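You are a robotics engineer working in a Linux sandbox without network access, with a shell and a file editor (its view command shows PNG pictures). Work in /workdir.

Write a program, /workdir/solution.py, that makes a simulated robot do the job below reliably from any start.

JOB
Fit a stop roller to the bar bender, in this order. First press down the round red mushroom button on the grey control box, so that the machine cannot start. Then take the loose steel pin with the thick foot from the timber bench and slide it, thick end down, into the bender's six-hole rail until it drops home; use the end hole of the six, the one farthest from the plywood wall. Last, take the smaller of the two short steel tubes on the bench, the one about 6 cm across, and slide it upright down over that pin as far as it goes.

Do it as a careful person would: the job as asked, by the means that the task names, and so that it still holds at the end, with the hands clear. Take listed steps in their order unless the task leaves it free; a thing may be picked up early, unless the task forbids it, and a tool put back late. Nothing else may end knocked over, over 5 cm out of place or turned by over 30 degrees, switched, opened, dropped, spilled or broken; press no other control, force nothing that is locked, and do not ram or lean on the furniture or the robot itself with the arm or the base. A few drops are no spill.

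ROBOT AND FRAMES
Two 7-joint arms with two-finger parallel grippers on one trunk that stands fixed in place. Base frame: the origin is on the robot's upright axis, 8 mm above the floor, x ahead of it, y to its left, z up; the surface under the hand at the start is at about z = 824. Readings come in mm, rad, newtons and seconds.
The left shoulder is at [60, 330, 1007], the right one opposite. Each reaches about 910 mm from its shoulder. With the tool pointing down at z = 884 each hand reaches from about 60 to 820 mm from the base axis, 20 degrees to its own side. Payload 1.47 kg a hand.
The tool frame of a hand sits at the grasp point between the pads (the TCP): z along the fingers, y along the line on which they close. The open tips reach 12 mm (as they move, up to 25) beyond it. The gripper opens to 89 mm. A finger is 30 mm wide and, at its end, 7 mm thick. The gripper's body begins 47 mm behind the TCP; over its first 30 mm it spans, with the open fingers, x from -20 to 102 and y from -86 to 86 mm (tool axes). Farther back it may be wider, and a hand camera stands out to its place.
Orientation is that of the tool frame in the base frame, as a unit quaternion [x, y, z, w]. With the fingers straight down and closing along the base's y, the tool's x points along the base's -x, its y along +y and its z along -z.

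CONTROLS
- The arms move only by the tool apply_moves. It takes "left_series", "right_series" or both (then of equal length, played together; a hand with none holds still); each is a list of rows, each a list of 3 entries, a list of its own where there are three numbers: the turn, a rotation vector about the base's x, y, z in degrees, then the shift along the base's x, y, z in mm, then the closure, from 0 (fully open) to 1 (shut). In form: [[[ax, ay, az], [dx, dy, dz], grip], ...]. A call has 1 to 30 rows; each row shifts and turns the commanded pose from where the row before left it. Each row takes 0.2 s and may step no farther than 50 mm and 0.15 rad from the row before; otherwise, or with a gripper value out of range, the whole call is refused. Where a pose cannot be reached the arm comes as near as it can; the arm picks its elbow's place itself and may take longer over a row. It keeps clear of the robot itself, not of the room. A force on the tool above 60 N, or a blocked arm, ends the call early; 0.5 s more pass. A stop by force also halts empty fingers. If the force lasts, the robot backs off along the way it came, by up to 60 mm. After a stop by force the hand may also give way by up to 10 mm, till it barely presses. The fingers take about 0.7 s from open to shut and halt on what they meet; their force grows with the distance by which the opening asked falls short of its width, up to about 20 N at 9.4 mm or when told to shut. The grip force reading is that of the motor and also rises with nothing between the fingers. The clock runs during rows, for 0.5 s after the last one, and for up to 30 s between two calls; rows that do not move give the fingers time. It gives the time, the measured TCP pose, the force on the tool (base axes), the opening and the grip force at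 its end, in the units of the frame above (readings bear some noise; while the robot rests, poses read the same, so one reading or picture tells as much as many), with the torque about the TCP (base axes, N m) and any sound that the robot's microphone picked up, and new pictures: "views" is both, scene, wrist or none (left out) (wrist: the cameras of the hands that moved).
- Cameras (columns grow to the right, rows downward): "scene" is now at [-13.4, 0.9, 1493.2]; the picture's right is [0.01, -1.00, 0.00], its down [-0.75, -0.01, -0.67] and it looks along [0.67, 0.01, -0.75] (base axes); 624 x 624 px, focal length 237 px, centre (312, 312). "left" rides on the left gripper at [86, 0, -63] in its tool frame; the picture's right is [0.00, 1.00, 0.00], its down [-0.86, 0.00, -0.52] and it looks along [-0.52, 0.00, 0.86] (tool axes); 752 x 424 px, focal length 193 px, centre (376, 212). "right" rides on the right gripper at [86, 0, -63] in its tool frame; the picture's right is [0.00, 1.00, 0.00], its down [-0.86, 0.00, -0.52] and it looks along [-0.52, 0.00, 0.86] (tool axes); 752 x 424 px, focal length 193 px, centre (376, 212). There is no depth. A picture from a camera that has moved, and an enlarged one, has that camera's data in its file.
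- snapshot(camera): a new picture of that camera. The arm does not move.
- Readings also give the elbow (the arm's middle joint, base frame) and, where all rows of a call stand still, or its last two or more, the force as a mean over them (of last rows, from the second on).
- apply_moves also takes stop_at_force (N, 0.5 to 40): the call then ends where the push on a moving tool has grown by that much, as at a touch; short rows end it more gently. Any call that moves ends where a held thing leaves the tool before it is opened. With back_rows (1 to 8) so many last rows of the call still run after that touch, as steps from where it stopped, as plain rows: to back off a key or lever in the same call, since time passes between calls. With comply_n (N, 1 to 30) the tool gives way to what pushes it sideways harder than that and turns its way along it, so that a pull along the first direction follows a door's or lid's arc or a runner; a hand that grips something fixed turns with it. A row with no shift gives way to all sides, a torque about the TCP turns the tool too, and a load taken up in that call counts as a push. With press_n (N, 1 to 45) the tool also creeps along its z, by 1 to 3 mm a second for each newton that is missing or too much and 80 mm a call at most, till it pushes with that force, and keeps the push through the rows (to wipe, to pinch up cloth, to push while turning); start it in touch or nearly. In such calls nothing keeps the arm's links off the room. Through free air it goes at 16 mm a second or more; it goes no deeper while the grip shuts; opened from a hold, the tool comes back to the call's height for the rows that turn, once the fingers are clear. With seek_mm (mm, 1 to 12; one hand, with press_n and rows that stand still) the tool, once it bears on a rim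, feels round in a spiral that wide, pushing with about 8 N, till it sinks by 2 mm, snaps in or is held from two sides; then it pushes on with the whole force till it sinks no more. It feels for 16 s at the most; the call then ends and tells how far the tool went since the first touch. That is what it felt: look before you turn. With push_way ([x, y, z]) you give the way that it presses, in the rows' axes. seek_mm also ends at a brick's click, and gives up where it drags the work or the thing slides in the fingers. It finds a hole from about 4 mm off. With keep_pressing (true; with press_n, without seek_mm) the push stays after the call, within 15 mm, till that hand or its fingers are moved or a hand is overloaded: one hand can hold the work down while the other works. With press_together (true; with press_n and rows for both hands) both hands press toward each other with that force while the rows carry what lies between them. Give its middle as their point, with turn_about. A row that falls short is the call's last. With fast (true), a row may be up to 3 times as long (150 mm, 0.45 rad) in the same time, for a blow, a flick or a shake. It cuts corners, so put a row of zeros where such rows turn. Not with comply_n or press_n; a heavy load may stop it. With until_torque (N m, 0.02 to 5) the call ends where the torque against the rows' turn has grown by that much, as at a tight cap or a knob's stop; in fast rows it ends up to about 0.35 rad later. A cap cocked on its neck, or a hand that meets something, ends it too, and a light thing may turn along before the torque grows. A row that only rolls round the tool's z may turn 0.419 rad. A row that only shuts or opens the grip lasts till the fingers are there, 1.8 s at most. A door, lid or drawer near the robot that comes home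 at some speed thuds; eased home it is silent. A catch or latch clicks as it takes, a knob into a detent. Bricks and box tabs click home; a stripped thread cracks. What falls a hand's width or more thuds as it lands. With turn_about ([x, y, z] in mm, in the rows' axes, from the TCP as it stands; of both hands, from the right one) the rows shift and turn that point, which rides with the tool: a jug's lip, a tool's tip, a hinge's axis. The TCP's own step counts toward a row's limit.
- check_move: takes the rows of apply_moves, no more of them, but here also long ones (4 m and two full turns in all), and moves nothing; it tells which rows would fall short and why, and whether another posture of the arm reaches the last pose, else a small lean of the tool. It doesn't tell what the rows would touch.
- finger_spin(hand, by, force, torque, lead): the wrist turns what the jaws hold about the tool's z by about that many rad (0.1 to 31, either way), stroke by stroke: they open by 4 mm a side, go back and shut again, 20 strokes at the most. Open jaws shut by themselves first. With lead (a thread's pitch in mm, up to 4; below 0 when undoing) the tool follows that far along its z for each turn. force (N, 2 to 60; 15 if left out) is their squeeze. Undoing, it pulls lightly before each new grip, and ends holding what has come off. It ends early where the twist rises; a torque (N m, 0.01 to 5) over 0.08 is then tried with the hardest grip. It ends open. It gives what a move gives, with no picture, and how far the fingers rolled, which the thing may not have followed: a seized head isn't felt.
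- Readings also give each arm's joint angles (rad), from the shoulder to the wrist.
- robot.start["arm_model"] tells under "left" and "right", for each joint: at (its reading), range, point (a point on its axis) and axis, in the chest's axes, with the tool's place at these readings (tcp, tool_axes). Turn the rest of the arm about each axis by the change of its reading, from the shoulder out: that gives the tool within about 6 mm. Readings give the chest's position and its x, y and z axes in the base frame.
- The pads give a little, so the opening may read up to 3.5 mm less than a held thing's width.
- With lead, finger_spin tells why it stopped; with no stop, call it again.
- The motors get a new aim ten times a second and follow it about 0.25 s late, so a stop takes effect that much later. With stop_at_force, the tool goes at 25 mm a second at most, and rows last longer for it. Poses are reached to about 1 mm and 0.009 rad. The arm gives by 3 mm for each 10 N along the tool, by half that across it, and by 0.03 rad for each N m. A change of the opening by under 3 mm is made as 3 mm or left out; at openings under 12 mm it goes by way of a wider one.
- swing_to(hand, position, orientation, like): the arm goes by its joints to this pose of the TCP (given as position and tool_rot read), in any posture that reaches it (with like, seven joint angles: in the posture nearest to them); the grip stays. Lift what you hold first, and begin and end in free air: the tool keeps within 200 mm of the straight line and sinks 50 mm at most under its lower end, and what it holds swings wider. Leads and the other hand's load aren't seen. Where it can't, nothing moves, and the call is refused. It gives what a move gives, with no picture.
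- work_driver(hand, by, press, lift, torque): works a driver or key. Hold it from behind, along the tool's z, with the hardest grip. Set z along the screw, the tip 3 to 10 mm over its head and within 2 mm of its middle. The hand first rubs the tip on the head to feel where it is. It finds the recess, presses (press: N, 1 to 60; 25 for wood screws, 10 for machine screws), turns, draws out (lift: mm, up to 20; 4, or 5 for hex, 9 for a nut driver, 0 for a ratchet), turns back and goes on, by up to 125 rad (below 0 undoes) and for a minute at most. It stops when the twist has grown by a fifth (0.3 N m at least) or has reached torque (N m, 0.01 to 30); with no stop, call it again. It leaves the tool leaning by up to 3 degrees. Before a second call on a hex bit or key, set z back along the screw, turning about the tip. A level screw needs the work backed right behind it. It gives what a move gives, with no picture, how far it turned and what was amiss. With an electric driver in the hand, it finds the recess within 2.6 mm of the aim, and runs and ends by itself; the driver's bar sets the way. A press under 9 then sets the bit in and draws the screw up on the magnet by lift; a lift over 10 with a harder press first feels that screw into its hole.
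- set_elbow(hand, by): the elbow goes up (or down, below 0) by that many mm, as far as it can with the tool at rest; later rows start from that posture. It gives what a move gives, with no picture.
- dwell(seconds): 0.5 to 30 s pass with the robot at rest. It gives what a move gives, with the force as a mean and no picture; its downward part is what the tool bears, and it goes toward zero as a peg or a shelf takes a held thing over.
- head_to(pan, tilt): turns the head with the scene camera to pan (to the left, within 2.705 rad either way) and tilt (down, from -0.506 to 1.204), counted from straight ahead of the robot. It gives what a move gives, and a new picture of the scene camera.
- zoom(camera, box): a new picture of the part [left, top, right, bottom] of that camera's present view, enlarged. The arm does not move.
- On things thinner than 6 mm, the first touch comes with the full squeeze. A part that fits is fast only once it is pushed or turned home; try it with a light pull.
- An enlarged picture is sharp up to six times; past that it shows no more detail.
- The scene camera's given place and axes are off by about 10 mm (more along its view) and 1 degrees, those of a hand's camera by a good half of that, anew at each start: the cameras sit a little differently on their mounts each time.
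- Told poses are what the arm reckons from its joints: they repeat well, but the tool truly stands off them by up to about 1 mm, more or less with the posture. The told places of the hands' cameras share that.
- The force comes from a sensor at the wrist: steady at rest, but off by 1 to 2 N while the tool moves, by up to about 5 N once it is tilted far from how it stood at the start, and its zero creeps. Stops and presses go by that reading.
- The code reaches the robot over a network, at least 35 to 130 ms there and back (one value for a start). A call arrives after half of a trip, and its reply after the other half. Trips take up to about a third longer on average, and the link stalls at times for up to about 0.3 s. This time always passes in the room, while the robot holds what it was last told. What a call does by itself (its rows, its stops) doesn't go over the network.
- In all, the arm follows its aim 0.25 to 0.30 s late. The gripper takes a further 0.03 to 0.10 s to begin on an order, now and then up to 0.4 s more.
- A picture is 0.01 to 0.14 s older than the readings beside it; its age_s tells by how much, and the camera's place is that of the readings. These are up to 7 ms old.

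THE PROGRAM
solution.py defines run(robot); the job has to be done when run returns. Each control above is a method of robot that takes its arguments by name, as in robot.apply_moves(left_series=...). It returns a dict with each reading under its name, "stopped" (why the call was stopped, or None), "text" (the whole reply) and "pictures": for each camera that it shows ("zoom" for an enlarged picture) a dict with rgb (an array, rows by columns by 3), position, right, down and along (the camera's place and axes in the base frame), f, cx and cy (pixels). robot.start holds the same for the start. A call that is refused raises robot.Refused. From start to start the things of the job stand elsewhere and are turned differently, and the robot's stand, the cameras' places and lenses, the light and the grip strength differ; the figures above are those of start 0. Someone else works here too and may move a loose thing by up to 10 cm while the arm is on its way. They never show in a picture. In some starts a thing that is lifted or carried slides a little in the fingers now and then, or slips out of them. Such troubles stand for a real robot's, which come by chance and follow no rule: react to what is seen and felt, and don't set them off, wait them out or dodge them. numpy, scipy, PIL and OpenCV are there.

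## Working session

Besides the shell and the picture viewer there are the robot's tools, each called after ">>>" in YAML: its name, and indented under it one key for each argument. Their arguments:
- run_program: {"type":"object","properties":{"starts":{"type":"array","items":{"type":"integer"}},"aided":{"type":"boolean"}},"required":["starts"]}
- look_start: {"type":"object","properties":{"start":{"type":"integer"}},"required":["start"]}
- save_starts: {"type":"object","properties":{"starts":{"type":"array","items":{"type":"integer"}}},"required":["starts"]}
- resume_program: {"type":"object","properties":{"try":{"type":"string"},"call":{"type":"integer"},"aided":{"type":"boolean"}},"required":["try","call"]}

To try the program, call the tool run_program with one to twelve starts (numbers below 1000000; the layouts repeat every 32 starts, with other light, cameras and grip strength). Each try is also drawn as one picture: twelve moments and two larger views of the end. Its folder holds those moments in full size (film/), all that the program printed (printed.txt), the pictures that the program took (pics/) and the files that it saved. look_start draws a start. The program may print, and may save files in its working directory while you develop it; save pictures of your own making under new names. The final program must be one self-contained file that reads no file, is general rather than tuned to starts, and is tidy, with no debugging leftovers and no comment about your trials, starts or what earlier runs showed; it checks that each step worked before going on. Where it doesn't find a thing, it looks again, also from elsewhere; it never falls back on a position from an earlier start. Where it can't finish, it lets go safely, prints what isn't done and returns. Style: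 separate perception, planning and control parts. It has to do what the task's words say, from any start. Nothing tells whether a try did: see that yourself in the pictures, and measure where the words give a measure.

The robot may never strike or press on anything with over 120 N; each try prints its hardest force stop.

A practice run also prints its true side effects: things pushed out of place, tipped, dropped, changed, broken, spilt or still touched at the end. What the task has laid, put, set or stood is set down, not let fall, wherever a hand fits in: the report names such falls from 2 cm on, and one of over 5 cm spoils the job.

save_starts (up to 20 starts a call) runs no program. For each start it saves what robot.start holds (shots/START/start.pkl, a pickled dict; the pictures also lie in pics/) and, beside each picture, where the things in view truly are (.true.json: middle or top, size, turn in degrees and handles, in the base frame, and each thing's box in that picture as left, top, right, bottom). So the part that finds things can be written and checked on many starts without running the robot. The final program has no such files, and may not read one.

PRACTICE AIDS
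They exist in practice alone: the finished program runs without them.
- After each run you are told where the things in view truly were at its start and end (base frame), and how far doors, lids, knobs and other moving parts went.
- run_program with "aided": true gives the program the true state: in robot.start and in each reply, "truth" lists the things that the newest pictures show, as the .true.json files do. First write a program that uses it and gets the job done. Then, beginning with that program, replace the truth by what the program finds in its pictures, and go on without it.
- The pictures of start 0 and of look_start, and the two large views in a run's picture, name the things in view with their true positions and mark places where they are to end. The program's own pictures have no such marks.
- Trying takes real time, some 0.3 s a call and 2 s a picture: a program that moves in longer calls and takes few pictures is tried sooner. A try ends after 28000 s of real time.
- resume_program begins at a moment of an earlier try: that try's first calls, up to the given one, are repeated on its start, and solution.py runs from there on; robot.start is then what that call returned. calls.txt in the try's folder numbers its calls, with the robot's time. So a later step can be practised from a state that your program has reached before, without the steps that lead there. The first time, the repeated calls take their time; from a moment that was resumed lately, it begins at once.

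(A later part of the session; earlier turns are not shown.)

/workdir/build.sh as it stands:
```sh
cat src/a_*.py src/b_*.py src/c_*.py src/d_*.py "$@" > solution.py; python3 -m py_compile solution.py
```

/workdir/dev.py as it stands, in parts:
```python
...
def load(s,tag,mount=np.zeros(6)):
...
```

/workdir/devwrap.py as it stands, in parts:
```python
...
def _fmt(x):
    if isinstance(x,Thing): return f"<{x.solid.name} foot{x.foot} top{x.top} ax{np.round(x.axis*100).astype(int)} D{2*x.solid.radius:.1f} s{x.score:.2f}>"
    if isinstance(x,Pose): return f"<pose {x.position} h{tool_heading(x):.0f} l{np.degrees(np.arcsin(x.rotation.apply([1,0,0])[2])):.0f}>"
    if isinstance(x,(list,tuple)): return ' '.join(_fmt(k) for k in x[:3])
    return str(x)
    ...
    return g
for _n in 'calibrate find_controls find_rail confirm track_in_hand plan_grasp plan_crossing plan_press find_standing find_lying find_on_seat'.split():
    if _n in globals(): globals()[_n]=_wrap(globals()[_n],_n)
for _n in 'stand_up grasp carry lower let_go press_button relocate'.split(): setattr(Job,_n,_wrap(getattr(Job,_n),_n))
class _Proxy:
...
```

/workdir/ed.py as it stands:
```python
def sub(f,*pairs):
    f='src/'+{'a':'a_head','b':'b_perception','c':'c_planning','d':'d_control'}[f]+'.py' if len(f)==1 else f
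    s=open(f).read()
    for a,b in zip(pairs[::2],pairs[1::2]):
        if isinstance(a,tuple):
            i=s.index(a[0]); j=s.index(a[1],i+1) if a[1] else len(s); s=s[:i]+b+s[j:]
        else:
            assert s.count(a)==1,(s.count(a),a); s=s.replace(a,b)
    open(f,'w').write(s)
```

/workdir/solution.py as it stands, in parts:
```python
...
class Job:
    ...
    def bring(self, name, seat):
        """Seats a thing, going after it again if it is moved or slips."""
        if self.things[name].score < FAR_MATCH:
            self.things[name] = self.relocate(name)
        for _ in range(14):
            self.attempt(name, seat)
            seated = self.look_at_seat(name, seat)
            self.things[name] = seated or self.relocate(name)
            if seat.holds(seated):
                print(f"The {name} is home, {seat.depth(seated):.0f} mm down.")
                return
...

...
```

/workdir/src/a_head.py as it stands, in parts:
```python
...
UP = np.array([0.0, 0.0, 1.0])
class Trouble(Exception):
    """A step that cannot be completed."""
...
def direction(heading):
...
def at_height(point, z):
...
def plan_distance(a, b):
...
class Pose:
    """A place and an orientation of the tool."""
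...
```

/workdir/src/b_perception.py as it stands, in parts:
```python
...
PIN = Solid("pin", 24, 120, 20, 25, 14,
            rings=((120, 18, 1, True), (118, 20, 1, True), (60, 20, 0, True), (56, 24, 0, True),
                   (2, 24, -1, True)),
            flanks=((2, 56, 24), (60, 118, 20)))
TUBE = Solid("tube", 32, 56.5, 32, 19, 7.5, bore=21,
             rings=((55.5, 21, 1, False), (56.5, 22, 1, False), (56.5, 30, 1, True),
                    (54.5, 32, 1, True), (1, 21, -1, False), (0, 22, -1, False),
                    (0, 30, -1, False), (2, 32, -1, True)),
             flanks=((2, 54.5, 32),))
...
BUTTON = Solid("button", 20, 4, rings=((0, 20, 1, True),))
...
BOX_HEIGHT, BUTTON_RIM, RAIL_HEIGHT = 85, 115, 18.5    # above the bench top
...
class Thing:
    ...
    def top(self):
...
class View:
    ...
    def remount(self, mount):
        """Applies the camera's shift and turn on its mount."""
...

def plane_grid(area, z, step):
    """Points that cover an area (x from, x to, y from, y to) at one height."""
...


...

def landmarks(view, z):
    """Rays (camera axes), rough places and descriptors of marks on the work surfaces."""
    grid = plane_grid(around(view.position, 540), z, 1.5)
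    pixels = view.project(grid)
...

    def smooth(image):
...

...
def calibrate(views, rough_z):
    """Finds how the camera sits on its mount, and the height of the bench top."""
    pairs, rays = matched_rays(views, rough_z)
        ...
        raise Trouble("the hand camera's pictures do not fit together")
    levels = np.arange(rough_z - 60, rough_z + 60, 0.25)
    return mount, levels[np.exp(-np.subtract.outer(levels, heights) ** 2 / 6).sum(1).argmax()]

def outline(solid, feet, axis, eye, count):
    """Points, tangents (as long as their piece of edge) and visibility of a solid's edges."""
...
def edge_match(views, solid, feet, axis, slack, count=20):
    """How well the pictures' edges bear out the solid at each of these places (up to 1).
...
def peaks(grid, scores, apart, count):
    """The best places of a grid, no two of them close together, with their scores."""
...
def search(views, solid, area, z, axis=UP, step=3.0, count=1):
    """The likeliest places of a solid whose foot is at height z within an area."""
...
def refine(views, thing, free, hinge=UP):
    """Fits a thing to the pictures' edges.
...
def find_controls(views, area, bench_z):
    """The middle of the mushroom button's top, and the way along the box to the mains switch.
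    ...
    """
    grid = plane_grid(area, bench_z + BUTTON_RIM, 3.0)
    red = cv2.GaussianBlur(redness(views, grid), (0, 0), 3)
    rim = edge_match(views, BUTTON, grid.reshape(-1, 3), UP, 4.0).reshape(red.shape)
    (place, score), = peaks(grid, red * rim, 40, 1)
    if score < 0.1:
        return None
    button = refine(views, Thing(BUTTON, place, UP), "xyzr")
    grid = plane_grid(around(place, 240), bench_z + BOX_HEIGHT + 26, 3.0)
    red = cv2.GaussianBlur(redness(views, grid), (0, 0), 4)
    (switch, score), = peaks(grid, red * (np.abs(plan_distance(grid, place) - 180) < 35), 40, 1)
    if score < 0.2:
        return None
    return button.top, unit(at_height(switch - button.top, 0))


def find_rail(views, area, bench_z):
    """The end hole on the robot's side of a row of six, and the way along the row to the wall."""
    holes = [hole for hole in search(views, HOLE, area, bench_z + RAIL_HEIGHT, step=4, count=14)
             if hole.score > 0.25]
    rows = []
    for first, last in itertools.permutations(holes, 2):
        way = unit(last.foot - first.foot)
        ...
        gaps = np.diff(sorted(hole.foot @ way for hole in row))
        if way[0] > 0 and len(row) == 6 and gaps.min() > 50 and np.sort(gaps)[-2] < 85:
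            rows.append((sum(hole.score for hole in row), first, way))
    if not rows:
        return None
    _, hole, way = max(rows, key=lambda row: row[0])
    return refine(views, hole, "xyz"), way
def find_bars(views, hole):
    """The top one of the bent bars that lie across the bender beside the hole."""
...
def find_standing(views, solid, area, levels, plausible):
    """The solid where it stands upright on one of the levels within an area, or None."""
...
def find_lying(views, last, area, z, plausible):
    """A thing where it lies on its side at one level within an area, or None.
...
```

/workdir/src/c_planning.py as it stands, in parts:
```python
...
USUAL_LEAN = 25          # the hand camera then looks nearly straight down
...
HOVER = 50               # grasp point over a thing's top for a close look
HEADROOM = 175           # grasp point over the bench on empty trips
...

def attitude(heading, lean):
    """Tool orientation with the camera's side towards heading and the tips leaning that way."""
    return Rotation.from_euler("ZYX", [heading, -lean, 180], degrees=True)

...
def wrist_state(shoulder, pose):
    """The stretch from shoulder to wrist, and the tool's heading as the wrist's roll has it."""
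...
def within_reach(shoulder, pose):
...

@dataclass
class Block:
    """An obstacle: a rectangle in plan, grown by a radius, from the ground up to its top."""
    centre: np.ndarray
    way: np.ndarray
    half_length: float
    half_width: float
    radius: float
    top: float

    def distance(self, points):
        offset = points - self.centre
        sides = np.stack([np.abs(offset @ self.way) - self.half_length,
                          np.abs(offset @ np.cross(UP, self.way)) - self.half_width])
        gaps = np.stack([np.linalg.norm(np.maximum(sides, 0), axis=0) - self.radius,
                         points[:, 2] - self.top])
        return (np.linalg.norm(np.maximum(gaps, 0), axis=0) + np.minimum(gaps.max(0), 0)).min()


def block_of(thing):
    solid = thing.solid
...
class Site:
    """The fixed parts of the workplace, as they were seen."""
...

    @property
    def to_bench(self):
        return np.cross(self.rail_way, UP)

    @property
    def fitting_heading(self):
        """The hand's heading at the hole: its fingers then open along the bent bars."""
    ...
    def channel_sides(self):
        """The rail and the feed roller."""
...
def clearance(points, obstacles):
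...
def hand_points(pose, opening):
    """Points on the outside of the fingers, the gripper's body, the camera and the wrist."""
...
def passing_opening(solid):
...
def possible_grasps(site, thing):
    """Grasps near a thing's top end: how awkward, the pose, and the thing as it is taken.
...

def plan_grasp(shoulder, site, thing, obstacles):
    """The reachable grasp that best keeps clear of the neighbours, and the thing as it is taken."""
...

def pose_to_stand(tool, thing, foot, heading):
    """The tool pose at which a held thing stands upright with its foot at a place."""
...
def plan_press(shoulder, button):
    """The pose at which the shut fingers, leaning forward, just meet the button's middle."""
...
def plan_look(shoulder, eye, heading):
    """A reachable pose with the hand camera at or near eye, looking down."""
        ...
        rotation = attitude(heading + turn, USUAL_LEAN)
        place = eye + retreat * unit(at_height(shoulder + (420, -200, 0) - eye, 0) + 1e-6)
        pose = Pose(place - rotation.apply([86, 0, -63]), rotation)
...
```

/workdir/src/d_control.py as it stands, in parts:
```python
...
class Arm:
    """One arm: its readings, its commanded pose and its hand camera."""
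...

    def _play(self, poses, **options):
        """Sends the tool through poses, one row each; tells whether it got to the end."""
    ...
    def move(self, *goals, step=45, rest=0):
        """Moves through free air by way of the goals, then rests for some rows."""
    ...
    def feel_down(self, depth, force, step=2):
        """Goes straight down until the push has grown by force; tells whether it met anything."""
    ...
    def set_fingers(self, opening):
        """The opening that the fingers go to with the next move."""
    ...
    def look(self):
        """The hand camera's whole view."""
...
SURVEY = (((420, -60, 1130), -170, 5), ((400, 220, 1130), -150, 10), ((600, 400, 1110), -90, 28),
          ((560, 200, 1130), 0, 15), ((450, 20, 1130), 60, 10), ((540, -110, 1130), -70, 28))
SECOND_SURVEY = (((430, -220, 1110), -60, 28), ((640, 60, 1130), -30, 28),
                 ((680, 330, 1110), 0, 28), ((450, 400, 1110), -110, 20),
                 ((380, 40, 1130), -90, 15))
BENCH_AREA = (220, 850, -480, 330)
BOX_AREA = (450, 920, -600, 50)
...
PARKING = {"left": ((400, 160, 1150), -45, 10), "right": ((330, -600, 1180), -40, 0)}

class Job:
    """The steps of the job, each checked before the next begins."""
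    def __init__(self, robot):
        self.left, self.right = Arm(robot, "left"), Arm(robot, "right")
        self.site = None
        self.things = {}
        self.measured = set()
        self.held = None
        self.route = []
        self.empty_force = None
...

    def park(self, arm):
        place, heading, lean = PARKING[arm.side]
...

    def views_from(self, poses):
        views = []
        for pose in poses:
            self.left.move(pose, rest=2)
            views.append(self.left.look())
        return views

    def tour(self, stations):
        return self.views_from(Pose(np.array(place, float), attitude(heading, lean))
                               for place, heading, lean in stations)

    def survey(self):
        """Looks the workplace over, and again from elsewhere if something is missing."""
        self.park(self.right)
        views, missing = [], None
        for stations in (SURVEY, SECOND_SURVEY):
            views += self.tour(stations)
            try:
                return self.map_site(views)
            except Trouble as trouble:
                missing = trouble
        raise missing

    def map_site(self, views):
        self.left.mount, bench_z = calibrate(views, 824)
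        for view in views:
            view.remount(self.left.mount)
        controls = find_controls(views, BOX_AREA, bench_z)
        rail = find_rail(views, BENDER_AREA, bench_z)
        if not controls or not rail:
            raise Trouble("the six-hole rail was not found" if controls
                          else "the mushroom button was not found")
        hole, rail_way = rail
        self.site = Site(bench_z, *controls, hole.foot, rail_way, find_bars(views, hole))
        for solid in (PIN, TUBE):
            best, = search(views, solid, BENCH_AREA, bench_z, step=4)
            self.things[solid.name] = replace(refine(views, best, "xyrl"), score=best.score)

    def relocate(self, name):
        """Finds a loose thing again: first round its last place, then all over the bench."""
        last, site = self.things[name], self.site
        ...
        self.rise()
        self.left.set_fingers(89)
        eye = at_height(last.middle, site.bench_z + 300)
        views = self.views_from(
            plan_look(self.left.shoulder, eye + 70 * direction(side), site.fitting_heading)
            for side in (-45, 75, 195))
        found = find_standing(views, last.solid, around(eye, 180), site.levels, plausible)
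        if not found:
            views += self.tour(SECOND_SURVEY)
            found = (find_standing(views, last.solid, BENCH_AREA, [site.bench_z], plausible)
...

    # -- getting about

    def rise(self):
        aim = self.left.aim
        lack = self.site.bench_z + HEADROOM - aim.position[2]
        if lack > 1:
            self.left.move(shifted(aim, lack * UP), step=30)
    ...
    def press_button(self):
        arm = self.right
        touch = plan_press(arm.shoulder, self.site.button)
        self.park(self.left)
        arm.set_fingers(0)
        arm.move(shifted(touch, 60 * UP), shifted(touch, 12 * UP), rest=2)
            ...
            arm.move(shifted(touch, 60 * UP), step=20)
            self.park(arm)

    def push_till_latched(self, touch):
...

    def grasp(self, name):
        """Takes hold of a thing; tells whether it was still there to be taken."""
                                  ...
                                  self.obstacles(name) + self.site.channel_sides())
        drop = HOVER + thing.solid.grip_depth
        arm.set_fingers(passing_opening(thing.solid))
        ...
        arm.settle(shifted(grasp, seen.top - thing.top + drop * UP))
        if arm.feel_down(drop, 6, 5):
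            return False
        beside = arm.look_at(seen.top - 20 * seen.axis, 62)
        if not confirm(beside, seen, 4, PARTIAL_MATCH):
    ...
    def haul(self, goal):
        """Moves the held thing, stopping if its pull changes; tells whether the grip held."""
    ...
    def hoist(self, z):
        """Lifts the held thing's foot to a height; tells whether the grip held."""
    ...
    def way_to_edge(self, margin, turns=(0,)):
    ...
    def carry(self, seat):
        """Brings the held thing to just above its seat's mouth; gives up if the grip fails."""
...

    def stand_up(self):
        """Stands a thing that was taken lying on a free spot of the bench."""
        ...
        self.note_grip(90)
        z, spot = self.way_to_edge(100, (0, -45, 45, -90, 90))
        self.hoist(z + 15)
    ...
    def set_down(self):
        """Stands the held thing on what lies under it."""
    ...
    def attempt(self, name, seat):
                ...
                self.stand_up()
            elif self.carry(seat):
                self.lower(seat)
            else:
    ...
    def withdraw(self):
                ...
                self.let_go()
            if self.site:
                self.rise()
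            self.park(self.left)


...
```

```bash
cd /workdir && cat > tab2.py <<'EOF'
import json,pickle,glob,numpy as np
np.set_printoptions(precision=0,suppress=True)
for s in range(32):
    T={}
    if not glob.glob(f'shots/{s}'): continue
    for c in ['scene','left','right']:
        for t in json.load(open(f'shots/{s}/pics/000_{c}.true.json'))['things']: T[t['name']]=t
    st=pickle.load(open(f'shots/{s}/start.pkl','rb'))
    try:
        h=T['first pin rail hole']; b=np.array(T['emergency stop']['centre'][:2]); H=np.array(h['top'][:2])
        a=np.arctan2(*(b-H)[::-1])-np.arctan2(-653,172); R=np.array([[np.cos(a),np.sin(a)],[-np.sin(a),np.cos(a)]])
        f=lambda n: R@(np.array(T[n]['centre'][:2])-H) if n in T else None
        print(s,'yaw %.0f pan %.0f'%(np.degrees(a),np.degrees(st['head pan, tilt'][0])),'robot',R@-H,'pin',f('spare stop pin'),'tube',f('small roller bush'),T['small roller bush']['size'][1:],'L',np.array(st['left_position']),'R',np.array(st['right_position']))
    except KeyError as e: print(s,e,T.get('small roller bush',{}).get('size'))
EOF
python3 tab2.py
```

```text
0 yaw 4 pan 1 robot [-515. -319.] pin [ -48. -423.] tube [-173. -431.] [64.0, 56.0] L [ 381.   91. 1193.] R [ 317. -230. 1243.]
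1 yaw -6 pan -1 robot [-500. -309.] pin [  77. -269.] tube [  51. -432.] [63.0, 60.0] L [ 317.   49. 1261.] R [ 296. -256. 1276.]
2 yaw 3 pan 3 robot [-527. -345.] pin [-147. -264.] tube [ -48. -555.] [62.0, 54.0] L [ 373.  119. 1242.] R [ 364. -144. 1222.]
3 yaw 3 pan -0 robot [-549. -289.] pin [-156. -203.] tube [   0. -452.] [63.0, 59.0] L [ 366.  140. 1185.] R [ 354. -169. 1254.]
4 yaw 6 pan 5 robot [-562. -281.] pin [  91. -359.] tube [-155. -474.] [69.0, 53.0] L [ 377.  106. 1185.] R [ 336. -200. 1270.]
5 yaw 4 pan 4 robot [-534. -315.] pin [ 144. -350.] tube [-101. -457.] [66.0, 55.0] L [ 378.  101. 1238.] R [ 363. -148. 1240.]
6 yaw 3 pan 3 robot [-483. -306.] pin [ 154. -372.] tube [ -39. -531.] [66.0, 55.0] L [ 305.   97. 1257.] R [ 309. -644. 1226.]
7 yaw 4 pan -1 robot [-476. -324.] pin [-112. -205.] tube [ -67. -560.] [64.0, 58.0] L [ 358.  159. 1224.] R [ 357. -162. 1230.]
8 yaw 7 pan 10 robot [-522. -372.] pin [ -10. -344.] tube [ -92. -433.] [61.0, 55.0] L [ 295.  126. 1289.] R [ 286. -519. 1243.]
9 yaw 7 pan 8 robot [-523. -283.] pin [  63. -349.] tube [ -96. -395.] [68.0, 56.0] L [ 306.   95. 1295.] R [ 259. -546. 1291.]
10 yaw 1 pan 5 robot [-552. -374.] pin [-181. -217.] tube [ -91. -413.] [62.0, 58.0] L [ 343.  190. 1249.] R [ 354. -167. 1229.]
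11 yaw 3 pan 5 robot [-562. -357.] pin [ 104. -247.] tube [  60. -360.] [62.0, 59.0] L [ 360.  153. 1245.] R [ 367. -587. 1217.]
12 yaw -6 pan 3 robot [-504. -361.] pin [-131. -353.] tube [   2. -541.] [66.0, 55.0] L [ 530.   40. 1186.] R [ 222. -575. 1311.]
13 yaw 6 pan 9 robot [-560. -317.] pin [ -19. -436.] tube [-147. -463.] [67.0, 60.0] L [ 305.   99. 1262.] R [ 290. -136. 1296.]
14 yaw -1 pan 1 robot [-526. -352.] pin [ -21. -196.] tube [ -98. -550.] [60.0, 59.0] L [ 300.  112. 1265.] R [ 356. -164. 1216.]
15 yaw -0 pan 5 robot [-513. -378.] pin [  46. -438.] tube [-151. -442.] [63.0, 55.0] L [ 305.   99. 1252.] R [ 327. -216. 1273.]
16 yaw 2 pan 1 robot [-538. -301.] pin [ 216. -208.] tube [-167. -516.] [64.0, 56.0] L [ 308.   85. 1253.] R [ 358. -161. 1258.]
17 yaw 0 pan -3 robot [-490. -373.] pin [ 146. -357.] tube [ -90. -412.] [66.0, 59.0] L [ 302.  106. 1262.] R [ 294. -127. 1304.]
18 yaw -4 pan 1 robot [-511. -335.] pin [ -84. -441.] tube [ -12. -526.] [62.0, 59.0] L [ 317.   44. 1179.] R [ 211. -583. 1244.]
19 yaw -38 pan -30 robot [-545. -365.] pin [-110. -429.] tube [  24. -415.] [60.0, 60.0] L [ 316.  -50. 1176.] R [ 389. -474. 1228.]
20 yaw 1 pan 8 robot [-576. -354.] pin [-161. -205.] tube [ -87. -400.] [64.0, 55.0] L [ 362.  149. 1227.] R [ 360. -596. 1216.]
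21 yaw -6 pan -4 robot [-543. -360.] pin [ -43. -257.] tube [  43. -585.] [64.0, 59.0] L [ 378.  101. 1210.] R [ 283. -150. 1308.]
22 yaw -3 pan -7 robot [-537. -333.] pin [ 103. -222.] tube [ -23. -456.] [66.0, 56.0] L [ 380.   96. 1177.] R [ 335. -203. 1261.]
23 yaw -5 pan -2 robot [-552. -323.] pin [ 115. -302.] tube [-159. -436.] [63.0, 57.0] L [ 385.   68. 1177.] R [ 333. -207. 1281.]
24 yaw 0 pan -1 robot [-537. -357.] pin [-142. -287.] tube [ -59. -509.] [62.0, 55.0] L [ 302.  108. 1264.] R [ 335. -203. 1266.]
25 yaw -1 pan 3 robot [-555. -348.] pin [-112. -214.] tube [  70. -386.] [64.0, 57.0] L [ 351.  173. 1225.] R [ 362. -150. 1230.]
26 yaw -6 pan -10 robot [-575. -314.] pin [ 107. -200.] tube [  17. -588.] [65.0, 54.0] L [ 383.   83. 1169.] R [ 341. -193. 1233.]
27 'first pin rail hole' [67.0, 67.0, 57.0]
```

```bash
cd /workdir && for f in exp7.py exp4.py bore.py; do echo "== $f"; cat $f | cut -c1-200 | head -40; done; ls runs | grep -E "start(14|46|78|110)$"; cat lg.sh; cat summ.py
```

```text
== exp7.py

def run(robot):
    job=Job(robot); arm=job.left; job.park(job.right)
    p=np.array([600,30,1000.]); rad=heading_of(p-arm.shoulder)
    for lean in (-25,55):
      for sg in (1,-1):
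        arm.move(Pose(p,attitude(rad,10)))
        for roll in (150,165,179):
            g=Pose(p if lean<0 else p-150*direction(rad),attitude(rad+sg*roll,lean)); arm.move(g,rest=2)
            print(lean,sg*roll,np.round(wrist_state(arm.shoulder,g)[:2]),arm.pose.position-g.position,round(np.degrees((arm.pose.rotation*g.rotation.inv()).magnitude()),1),arm.reading['left_joint angl
== exp4.py

def run(robot):
    robot.start.setdefault('arm_model',{s:{'point':[[60,330*g,0]]} for s,g in (('left',1),('right',-1))})
    arm=Arm(robot,'left'); arm.closure=1
    def show(tag):
        r=robot.snapshot(camera='left')
        print(tag,arm.force,arm.reading['left_ft_torque'],[(t['name'][:5],t['centre'],t['tilt']) for t in r['truth'] if t['name'][:5] in ('spare','small') and np.linalg.norm(arm.pose.position-t['centr
    h=tool_heading(arm.pose); p=arm.pose.position+60*UP
    for l in (25,0,-20,-40,0,40,70):
        arm.move(Pose(p,attitude(h,l)),rest=2); show(l)
== bore.py
from dev import *
for s in (14,8,11,1,0,4):
    r=Rec(f'007_start{s}').cal()
    idx=r.before('confirm <tube')[-2:]
    T=r.truth(idx[-1],'bush')
    vs=[r.view(i) for i in idx]
    th=Thing(TUBE.scaled(T['size'][0]/64,T['size'][2]/56.5),np.array([*T['centre'][:2],r.bz]),UP)
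    th=refine(vs,th,'xyzr')
    out=[]
    for v in vs:
        rr=np.arange(17,36,0.05); sc=[edge_match([v],Solid('r',q,0,rings=((0,q,1,False),)),th.top[None],UP,0,180)[0] for q in rr]
        sc=np.array(sc); pk=[k for k in range(1,len(rr)-1) if sc[k]>=sc[k-1] and sc[k]>sc[k+1] and sc[k]>0.15]
        out.append([(round(2*rr[k],1),round(sc[k],2)) for k in pk])
    print(s,T['size'],r.R[idx[-1]+1][2]['left_grip_width'],round(2*th.solid.radius,1)); [print('    ',' '.join(f'{a}({b})' for a,b in o)) for o in out]
005_start14
006_start14
007_start14
008_start14
009_start14
010_start14
011_start14
013_start14
015_start14
019_start46
033_start14
sed "s/'push_way': \[0, 0, -1\],\?//; s/the left tool went since the first touch//; s/stopped in row//; s/(left hand)//; s/stop_at_force/sf/; s/stops so far.* N//" runs/$1/log.txt | cut -c1-${2:-170}
import sys,glob,re
for d in sorted(glob.glob(f'runs/{sys.argv[1]}_start*'),key=lambda d:int(d.split('start')[1])):
    L=open(d+'/log.txt').read()
    print(d.split('_')[1],'threads',L.count("{'stop_at_force': 9}"),'push12/20',len(re.findall(r" l \{'stop_at_force': 12",L)),L.count("{'stop_at_force': 20}"),'graspF',L.count('grasp False'),'carryF',L.count('carry False'),'left',L.count('left the tool'),'lost',L.count('track_in_hand None'),'|',' '.join(l for l in open(d+'/printed.txt').read().split('\n') if 'slid in' not in l).replace('The pin is home,','P').replace('mm down.','').replace('The tube is home,','T')[-250:])
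```

```bash
cd /workdir && cp solution.py solution_035.py && sh build.sh devwrap.py && sed -i 's/for _ in range(14):/for _ in range(2):/' solution.py && cat >> solution.py <<'EOF'
_run2=run
def run(robot):
    _run2(robot)
    for p in (1.3,-1.3): robot.head_to(pan=p,tilt=0.5)
EOF
```

```text
(no output)
```

>>> run_program:
  starts: [21]
  aided: true

```text
start 21: the program ran to its end; ended at 166 s after 83 calls; force stops 0; side effects: none; picture: runs/038_start21/film.png
truly, at the start (base frame, mm): emergency stop middle [678.0, -371.0, 944.0], slid to 0.0 (shut 0.0, open 8.0); spare stop pin middle [509.0, 46.0, 893.0], turned -171.0 degrees; first pin rail hole top [580.0, 297.0, 801.0], turned -7.0 degrees; small roller bush middle [557.0, -289.0, 863.0], turned -92.0 degrees
truly, at the end (base frame, mm): emergency stop middle [678.0, -371.0, 936.0], slid to 8.0 (shut 0.0, open 8.0); spare stop pin middle [580.0, 297.0, 861.0], turned -171.0 degrees; first pin rail hole top [580.0, 297.0, 801.0], turned -7.0 degrees; small roller bush middle [557.0, -289.0, 863.0], turned -92.0 degrees; large open stirrup leg middle [469.0, 489.0, 893.0], turned to -0.0 degrees (shut 0.0, open 50.0); tape measure middle [601.0, -513.0, 869.0], turned 13.0 degrees; thin straight rod middle [543.0, -749.0, 836.0], turned -7.0 degrees; large open stirrup leg middle [469.0, 490.0, 881.0], turned to -0.0 degrees (shut 0.0, open 50.0); rusty large open stirrup leg middle [469.0, 488.0, 869.0], turned to 0.0 degrees (shut 0.0, open 50.0); large open stirrup leg middle [469.0, 491.0, 857.0], turned to -0.0 degrees (shut 0.0, open 50.0); return key middle [613.0, -363.0, 925.0], slid to -0.0 (shut 0.0, open 5.0)
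truly, parts that move: emergency stop slides from 0 (shut) to 8 (open) mm: 0 at the start, 0 to 8 on the way, 8 at the end; return key slides from 0 (shut) to 5 (open) mm: -0 at the start, -0 to -0 on the way, -0 at the end; mains isolator turns from 0 (shut) to 90 (open) degrees: 0 at the start, 0 to 0 on the way, 0 at the end; bend angle dial turns from 0 (shut) to 100 (open) degrees: 50 at the start, 50 to 50 on the way, 50 at the end; large open stirrup leg turns from 0 (shut) to 50 (open) degrees: -0 at the start, -0 to -0 on the way, -0 at the end; large open stirrup leg turns from 0 (shut) to 50 (open) degrees: -0 at the start, -0 to -0 on the way, -0 at the end; rusty large open stirrup leg turns from 0 (shut) to 50 (open) degrees: 0 at the start, 0 to 0 on the way, 0 at the end; large open stirrup leg turns from 0 (shut) to 50 (open) degrees: -0 at the start, -0 to -0 on the way, -0 at the end
The pin is home, 49 mm down.
Not done: fit the tube (the tube could not be seated).
```

```bash
cd /workdir && sh lg.sh 038_start21 210 | tail -42 | head -22; ls runs/038_start21/pics | grep scene.png; cat mont.py; python3 - <<'EOF'
from PIL import Image
import glob
f=sorted(glob.glob('/workdir/runs/038_start21/pics/*scene.png'))[-2:]
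im=Image.new('RGB',(1248,624))
for i,p in enumerate(f): im.paste(Image.open(p),(624*i,0))
im.save('/workdir/room.png')
EOF
```

```text
  = let_go None
52 118.4 l  [627.8, 334.1, 974.8] F [-0.2, -0.1, 0.2] w 59.5
53 zoom pin[580.0, 297.0, 861.0]t0 bush[557.0, -289.0, 863.0]t0
54 120.0 l  [580.2, 297.3, 974.5] F [-0.2, -0.2, -0.1] w 59.5
55 zoom pin[580.0, 297.0, 861.0]t0 bush[557.0, -289.0, 863.0]t0
  = find_on_seat <pin foot[580.  297.1 800.3] top[580.  297.1 920.7] ax[  0   0 100] D47.7 s0.47>
  = plan_grasp <pose [ 557.3 -289.2  871.8] h-37 l36> <tube foot[ 557.3 -289.2  832. ] top[ 557.3 -289.2  890.8] ax[  0   0 100] D62.5 s0.51>
56 121.5 l  [580.4, 297.4, 1006.2] F [-0.3, -0.1, -0.2] w 86.4
57 126.3 l  [557.3, -289.2, 939.5] F [-0.2, -0.2, 0.2] w 86.4
58 zoom pin[580.0, 297.0, 861.0]t0 bush[557.0, -289.0, 863.0]t0
  = confirm <tube foot[ 558.3 -288.9  832. ] top[ 558.3 -288.9  890.8] ax[  0   0 100] D62.5 s0.51>
59 128.1 l  [558.6, -289.3, 939.8] F [0.0, -0.5, 0.2] w 86.4
60 129.5 l  [558.5, -288.3, 941.0] F [-0.1, -0.3, 0.1] w 86.4
61 131.5 l {'sf': 6} [557.8, -289.2, 922.6] F [-0.9, -0.4, 0.4] w 86.7  7 : touch
  = grasp False
62 133.0 l  [557.8, -288.7, 1007.3] F [0.0, -0.3, 0.0] w 86.4
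63 135.0 l  [560.1, -239.9, 1039.0] F [0.0, -0.1, 0.1] w 86.4
64 zoom pin[580.0, 297.0, 861.0]t0 bush[557.0, -289.0, 863.0]t0
65 136.6 l  [544.0, -180.7, 1038.7] F [0.0, -0.3, 0.3] w 86.4
66 zoom pin[580.0, 297.0, 861.0]t0 bush[557.0, -289.0, 863.0]t0
67 138.6 l  [458.3, -266.1, 1038.7] F [-0.3, -0.3, -0.2] w 86.4
68 zoom pin[580.0, 297.0, 861.0]t0 bush[557.0, -289.0, 863.0]t0
000_scene.png
103_scene.png
104_scene.png
import sys
from PIL import Image,ImageDraw
def mont(files,out,n=2,scale=1.0):
    ims=[Image.open(f).convert('RGB') if isinstance(f,str) else Image.fromarray(f) for f in files]
    ims=[i.resize((int(i.width*scale),int(i.height*scale)),Image.LANCZOS) for i in ims]
    w=max(i.width for i in ims);h=max(i.height for i in ims)
    M=Image.new('RGB',(w*n,h*((len(ims)+n-1)//n)))
    for k,i in enumerate(ims):
        if isinstance(files[k],str): ImageDraw.Draw(i).text((2,2),files[k].replace('runs/','').replace('pics/',''),fill=(0,255,0))
        M.paste(i,((k%n)*w,(k//n)*h))
    M.save(out)
if __name__=='__main__':
    mont(sys.argv[4:],sys.argv[1],int(sys.argv[2]),float(sys.argv[3]))
```

View /workdir/room.png

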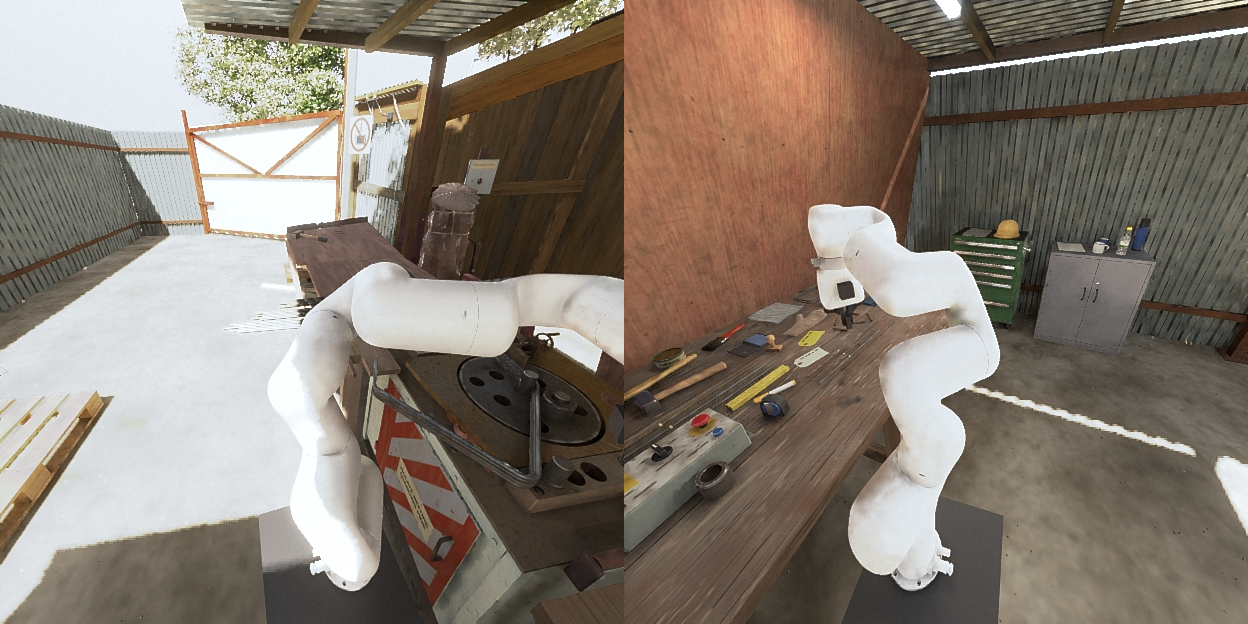

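```bash
cd /workdir && rm -rf src_bak_035 && cp -r src src_bak_035 && python3 - <<'EOF'
from ed import sub
sub('b',
("def plane_grid(area", "def landmarks("),
'''@dataclass
class Area:
    """A rectangle in plan: its middle, and how far it reaches along a way and across it."""
    middle: np.ndarray
    way: np.ndarray
    along: float
    across: float

    def grid(self, z, step):
        """Points that cover the area at one height."""
        along = np.arange(-self.along, self.along, step)[:, None, None] * self.way
        across = np.arange(-self.across, self.across, step)[:, None] * np.cross(UP, self.way)
        return at_height(self.middle, z) + along + across


def around(point, reach):
    return Area(point, direction(0), reach, reach)


''',
"plane_grid(around(view.position, 540), z, 1.5)", "around(view.position, 540).grid(z, 1.5)",
"plane_grid(area, z, step)", "area.grid(z, step)",
"plane_grid(area, bench_z + BUTTON_RIM, 3.0)", "area.grid(bench_z + BUTTON_RIM, 3.0)",
"plane_grid(around(place, 240), bench_z + BOX_HEIGHT + 26, 3.0)", "around(place, 240).grid(bench_z + BOX_HEIGHT + 26, 3.0)",
'''"""Finds how the camera sits on its mount, and the height of the bench top."""''',
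'''"""Finds how a camera sits on its mount, and the heights of the marks that it saw."""''',
('''    levels = np.arange(rough_z - 60''', "def outline("),
'''    return mount, heights


def commonest_level(heights, rough_z):
    levels = np.arange(rough_z - 60, rough_z + 60, 0.25)
    return levels[np.exp(-np.subtract.outer(levels, heights) ** 2 / 6).sum(1).argmax()]


''',
'''    rim = edge_match(views, BUTTON, grid.reshape(-1, 3), UP, 4.0).reshape(red.shape)
    (place, score), = peaks(grid, red * rim, 40, 1)
''',
'''    reddish = red >= 0.2 * red.max()
    rim = edge_match(views, BUTTON, grid[reddish], UP, 4.0)
    (place, score), = peaks(grid[reddish], red[reddish] * rim, 40, 1)
''',
'''def find_rail(views, area, bench_z):
    """The end hole on the robot's side of a row of six, and the way along the row to the wall."""
''',
'''def find_rail(views, area, bench_z):
    """Of a row of six holes, the one farthest from the wall, and the way along the row.

    The area's way points to the wall.
    """
''',
"if way[0] > 0 and len(row) == 6 and", "if way @ area.way > 0.9 and len(row) == 6 and")

sub('c',
'''    @property
    def fitting_heading(self):''',
'''    @property
    def bench_area(self):
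        return Area(self.hole + 430 * self.to_bench + 20 * self.rail_way, self.rail_way, 320, 400)

    @property
    def fitting_heading(self):''',
("def plan_grasp(", "def pose_to_stand("),
'''def rated_grasps(shoulder, site, thing, obstacles, blocked):
    """An arm's grasps: their cost in strain and lack of room, the pose, the thing as it is taken.

    blocked lists the grasps at which the fingers have met something on their way down.
    """
    options = []
    for awkward, pose, taken in possible_grasps(site, thing):
        above = Pose(at_height(pose.position, site.bench_z + HEADROOM), pose.rotation)
        if within_reach(shoulder, pose) and within_reach(shoulder, above):
            room = clearance(hand_points(pose, passing_opening(thing.solid)), obstacles)
            stretch, roll, _ = wrist_state(shoulder, above)
            across = -np.sign(shoulder[1]) * pose.position[1]
            strain = max(stretch - 590, 0) + 8 * max(abs(roll) - 150, 0) + 8 * max(across - 270, 0)
            repeats = sum(plan_distance(pose.position, other.position) < 15
                          and abs(pose.rotation.apply([0, 1, 0]) @ other.rotation.apply([0, 1, 0])) > 0.92
                          for other in blocked)
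            cost = awkward + 0.15 * strain - min(room, 20) + 25 * max(4 - room, 0) + 60 * repeats
            options.append((cost, pose, taken))
    return options


''',
"shoulder + (420, -200, 0) - eye", "shoulder * (1, 0.4, 1) + (420, 0, 0) - eye")

s=open('src/d_control.py').read()
i=s.index('    # -- getting about')
s=s[:i]+s[i:].replace('self.left','self.arm')
open('src/d_control.py','w').write(s)
sub('d',
'''    def _play(self''',
'''    def station(self, place, heading, lean):
        """The pose at a station that is given for the left arm; the right arm mirrors it."""
        sign = np.sign(self.shoulder[1])
        return Pose(np.multiply(place, (1, sign, 1)), attitude(sign * heading, lean))

    def _play(self''',
("BENCH_AREA = ", "class Job:"),
'''PARKING = (260, 640, 1180), 50, 0
WORK_AREA = Area(np.array([560.0, 0, 0]), direction(0), 460, 900)
ROUGH_BENCH_Z = 824


''',
'''        self.left, self.right = Arm(robot, "left"), Arm(robot, "right")
        self.site = None
''',
'''        self.arms = Arm(robot, "left"), Arm(robot, "right")
        self.arm = self.arms[1]
        self.fitter = None
        self.site = None
''',
'''        self.measured = set()
''','''        self.measured = set()
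        self.blocked = []
''',
("    def park(self, arm):", "    def relocate("),
'''    def views_from(self, poses):
        self.arm.set_fingers(89)
        views = []
        for pose in poses:
            self.arm.move(pose, rest=2)
            views.append(self.arm.look())
        return views

    def tour(self, arm, stations):
        self.use(arm)
        return self.views_from(arm.station(*station) for station in stations)

    def survey(self):
        """Looks the workplace over with both hands, again from elsewhere if anything is missing."""
        views, missing = {arm: [] for arm in self.arms}, None
        for stations in (SURVEY, SECOND_SURVEY):
            for arm in self.arms:
                views[arm] += self.tour(arm, stations)
            try:
                return self.map_site(sum(views.values(), []), self.align_cameras(views))
            except Trouble as trouble:
                missing = trouble
        raise missing

    def align_cameras(self, views):
        """Corrects each arm's views for its camera's mount; gives the bench top's height."""
        heights = []
        for arm in self.arms:
            arm.mount, seen = calibrate(views[arm], ROUGH_BENCH_Z)
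            heights += list(seen)
            for view in views[arm]:
                view.remount(arm.mount)
        return commonest_level(heights, ROUGH_BENCH_Z)

    def map_site(self, views, bench_z):
        """Finds the control box, the rail beyond its mains switch, and the loose things."""
        button, box_way = find_controls(views, WORK_AREA, bench_z)
        bender = Area(button + 650 * box_way, np.cross(box_way, UP), 420, 240)
        hole, rail_way = find_rail(views, bender, bench_z)
        site = self.site = Site(bench_z, button, box_way, hole.foot, rail_way, find_bars(views, hole))
        for solid in (PIN, TUBE):
            best, = search(views, solid, site.bench_area, bench_z, step=4)
            self.things[solid.name] = replace(refine(views, best, "xyrl"), score=best.score)
        fitting = Pose(site.hole + 100 * UP, attitude(site.fitting_heading, USUAL_LEAN))
        self.fitter = min(self.arms, key=lambda arm: wrist_state(arm.shoulder, fitting)[0])

''',
'''        self.left.set_fingers(89)
''','',
"plan_look(self.left.shoulder", "plan_look(self.arm.shoulder",
('''        if not found:
            views += self.tour(SECOND_SURVEY)''', '''        if not found:
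            raise Trouble(f"the {name} was not found'''),
'''        for arm in sorted(self.arms, key=lambda arm: arm is not self.arm):
            if found:
                break
            views += self.tour(arm, SECOND_SURVEY)
            found = (find_standing(views, last.solid, site.bench_area, [site.bench_z], plausible)
                     or find_lying(views, last, around(eye, 220), site.bench_z, plausible)
                     or find_lying(views, last, site.bench_area, site.bench_z, plausible))
''',
'''    def rise(self):
        aim = self.arm.aim
        lack = self.site.bench_z + HEADROOM - aim.position[2]
''',
'''    def use(self, arm):
        """Makes an arm the working one, once the other is out of its way."""
        if arm is not self.arm:
            self.park()
            self.arm = arm

    def park(self):
        if self.site:
            self.rise()
        self.arm.move(self.arm.station(*PARKING))

    def rise(self):
        aim = self.arm.aim
        lack = self.site.bench_z + HEADROOM - aim.position[2]
''',
'''        arm = self.right
        touch = plan_press(arm.shoulder, self.site.button)
        self.park(self.arm)
''',
'''        arm = min(self.arms, key=lambda arm: plan_distance(arm.shoulder, self.site.button))
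        touch = plan_press(arm.shoulder, self.site.button)
        self.use(arm)
''',
'''            self.park(arm)
''','',
('''    def grasp(self, name):''', '''        drop = HOVER'''),
'''    def choose_grasp(self, name):
        """The best arm and grasp, and the thing as it is taken; the fitting arm is preferred."""
        obstacles = self.obstacles(name) + self.site.channel_sides()
        options = [(cost + 25 * (arm is not self.fitter), arm, pose, taken)
                   for arm in self.arms
                   for cost, pose, taken in rated_grasps(arm.shoulder, self.site, self.things[name],
                                                         obstacles, self.blocked)]
        if not options:
            raise Trouble(f"the {name} is out of reach")
        return min(options, key=lambda option: option[0])[1:]

    def grasp(self, name):
        """Takes hold of a thing; tells whether it was still there to be taken."""
        arm, grasp, thing = self.choose_grasp(name)
        self.use(arm)
''',
'''        if arm.feel_down(drop, 6, 5):
''','''        if arm.feel_down(drop, 6, 5):
            self.blocked.append(grasp)
''',
'''    def stand_up(self):''',
'''    def pass_on(self):
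        """Stands the held thing on a free spot of the bench where the fitting hand reaches it."""
        z, spot = self.way_to_edge(100, ANY_TURN)
        if self.hoist(z):
            self.haul(spot)
        self.set_down()

    def stand_up(self):''',
"self.way_to_edge(100, (0, -45, 45, -90, 90))", "self.way_to_edge(100, ANY_TURN)",
'''            elif self.carry(seat):
''',
'''            elif self.arm is not self.fitter:
                print(f"Passing the {name} on to the {self.fitter.side} hand.")
                self.pass_on()
            elif self.carry(seat):
''',
'''            if self.site:
                self.rise()
            self.park(self.arm)
''','''            self.park()
''')
sub('c','''

def attitude(''','''ANY_TURN = 0, -45, 45, -90, 90    # of the hand from its heading for fitting


def attitude(''')
EOF
sed -n 1,16p src/c_planning.py
sed -i 's/plan_grasp //; s/calibrate find_controls/commonest_level find_controls/; s/stand_up grasp carry/choose_grasp pass_on stand_up grasp carry/' devwrap.py
python3 - <<'EOF'
import sys; sys.path.insert(0,'/workdir')
import os; os.chdir('/workdir')
from ed import sub
sub('b',
'''    if score < 0.1:
        return None
''','''    if score < 0.1:
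        raise Trouble("the mushroom button was not found")
''',
'''    if score < 0.2:
        return None
''','''    if score < 0.2:
        raise Trouble("the control box was not recognised")
''',
'''    if not rows:
        return None
''','''    if not rows:
        raise Trouble("the six-hole rail was not found")
''')
sub('devwrap.py',"    if isinstance(x,Pose)","    if isinstance(x,Arm): return x.side\n    if isinstance(x,Pose)")
EOF
cat > exp8.py <<'EOF'

def _run(robot):
    job=Job(robot)
    for st in (SURVEY,SECOND_SURVEY):
        for arm in job.arms: job.tour(arm,st)
EOF
sh build.sh devwrap.py exp8.py
```

```text
# ------------------------------------------------------------------------------- planning

LONGEST_STRETCH = 640    # shoulder to wrist
USUAL_LEAN = 25          # the hand camera then looks nearly straight down
FINGER_ROOM = 12         # left on each side of a thing while the fingers pass it
HOVER = 50               # grasp point over a thing's top for a close look
HEADROOM = 175           # grasp point over the bench on empty trips
BENCH_EDGE = 178         # from the rail's middle
CHANNEL_DEPTH = 48       # the bender's deck beside the rail, under the bench top
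CARRY_GAP = 17           # carried things pass this far over what they have to clear
ANY_TURN = 0, -45, 45, -90, 90    # of the hand from its heading for fitting


def attitude(heading, lean):
```

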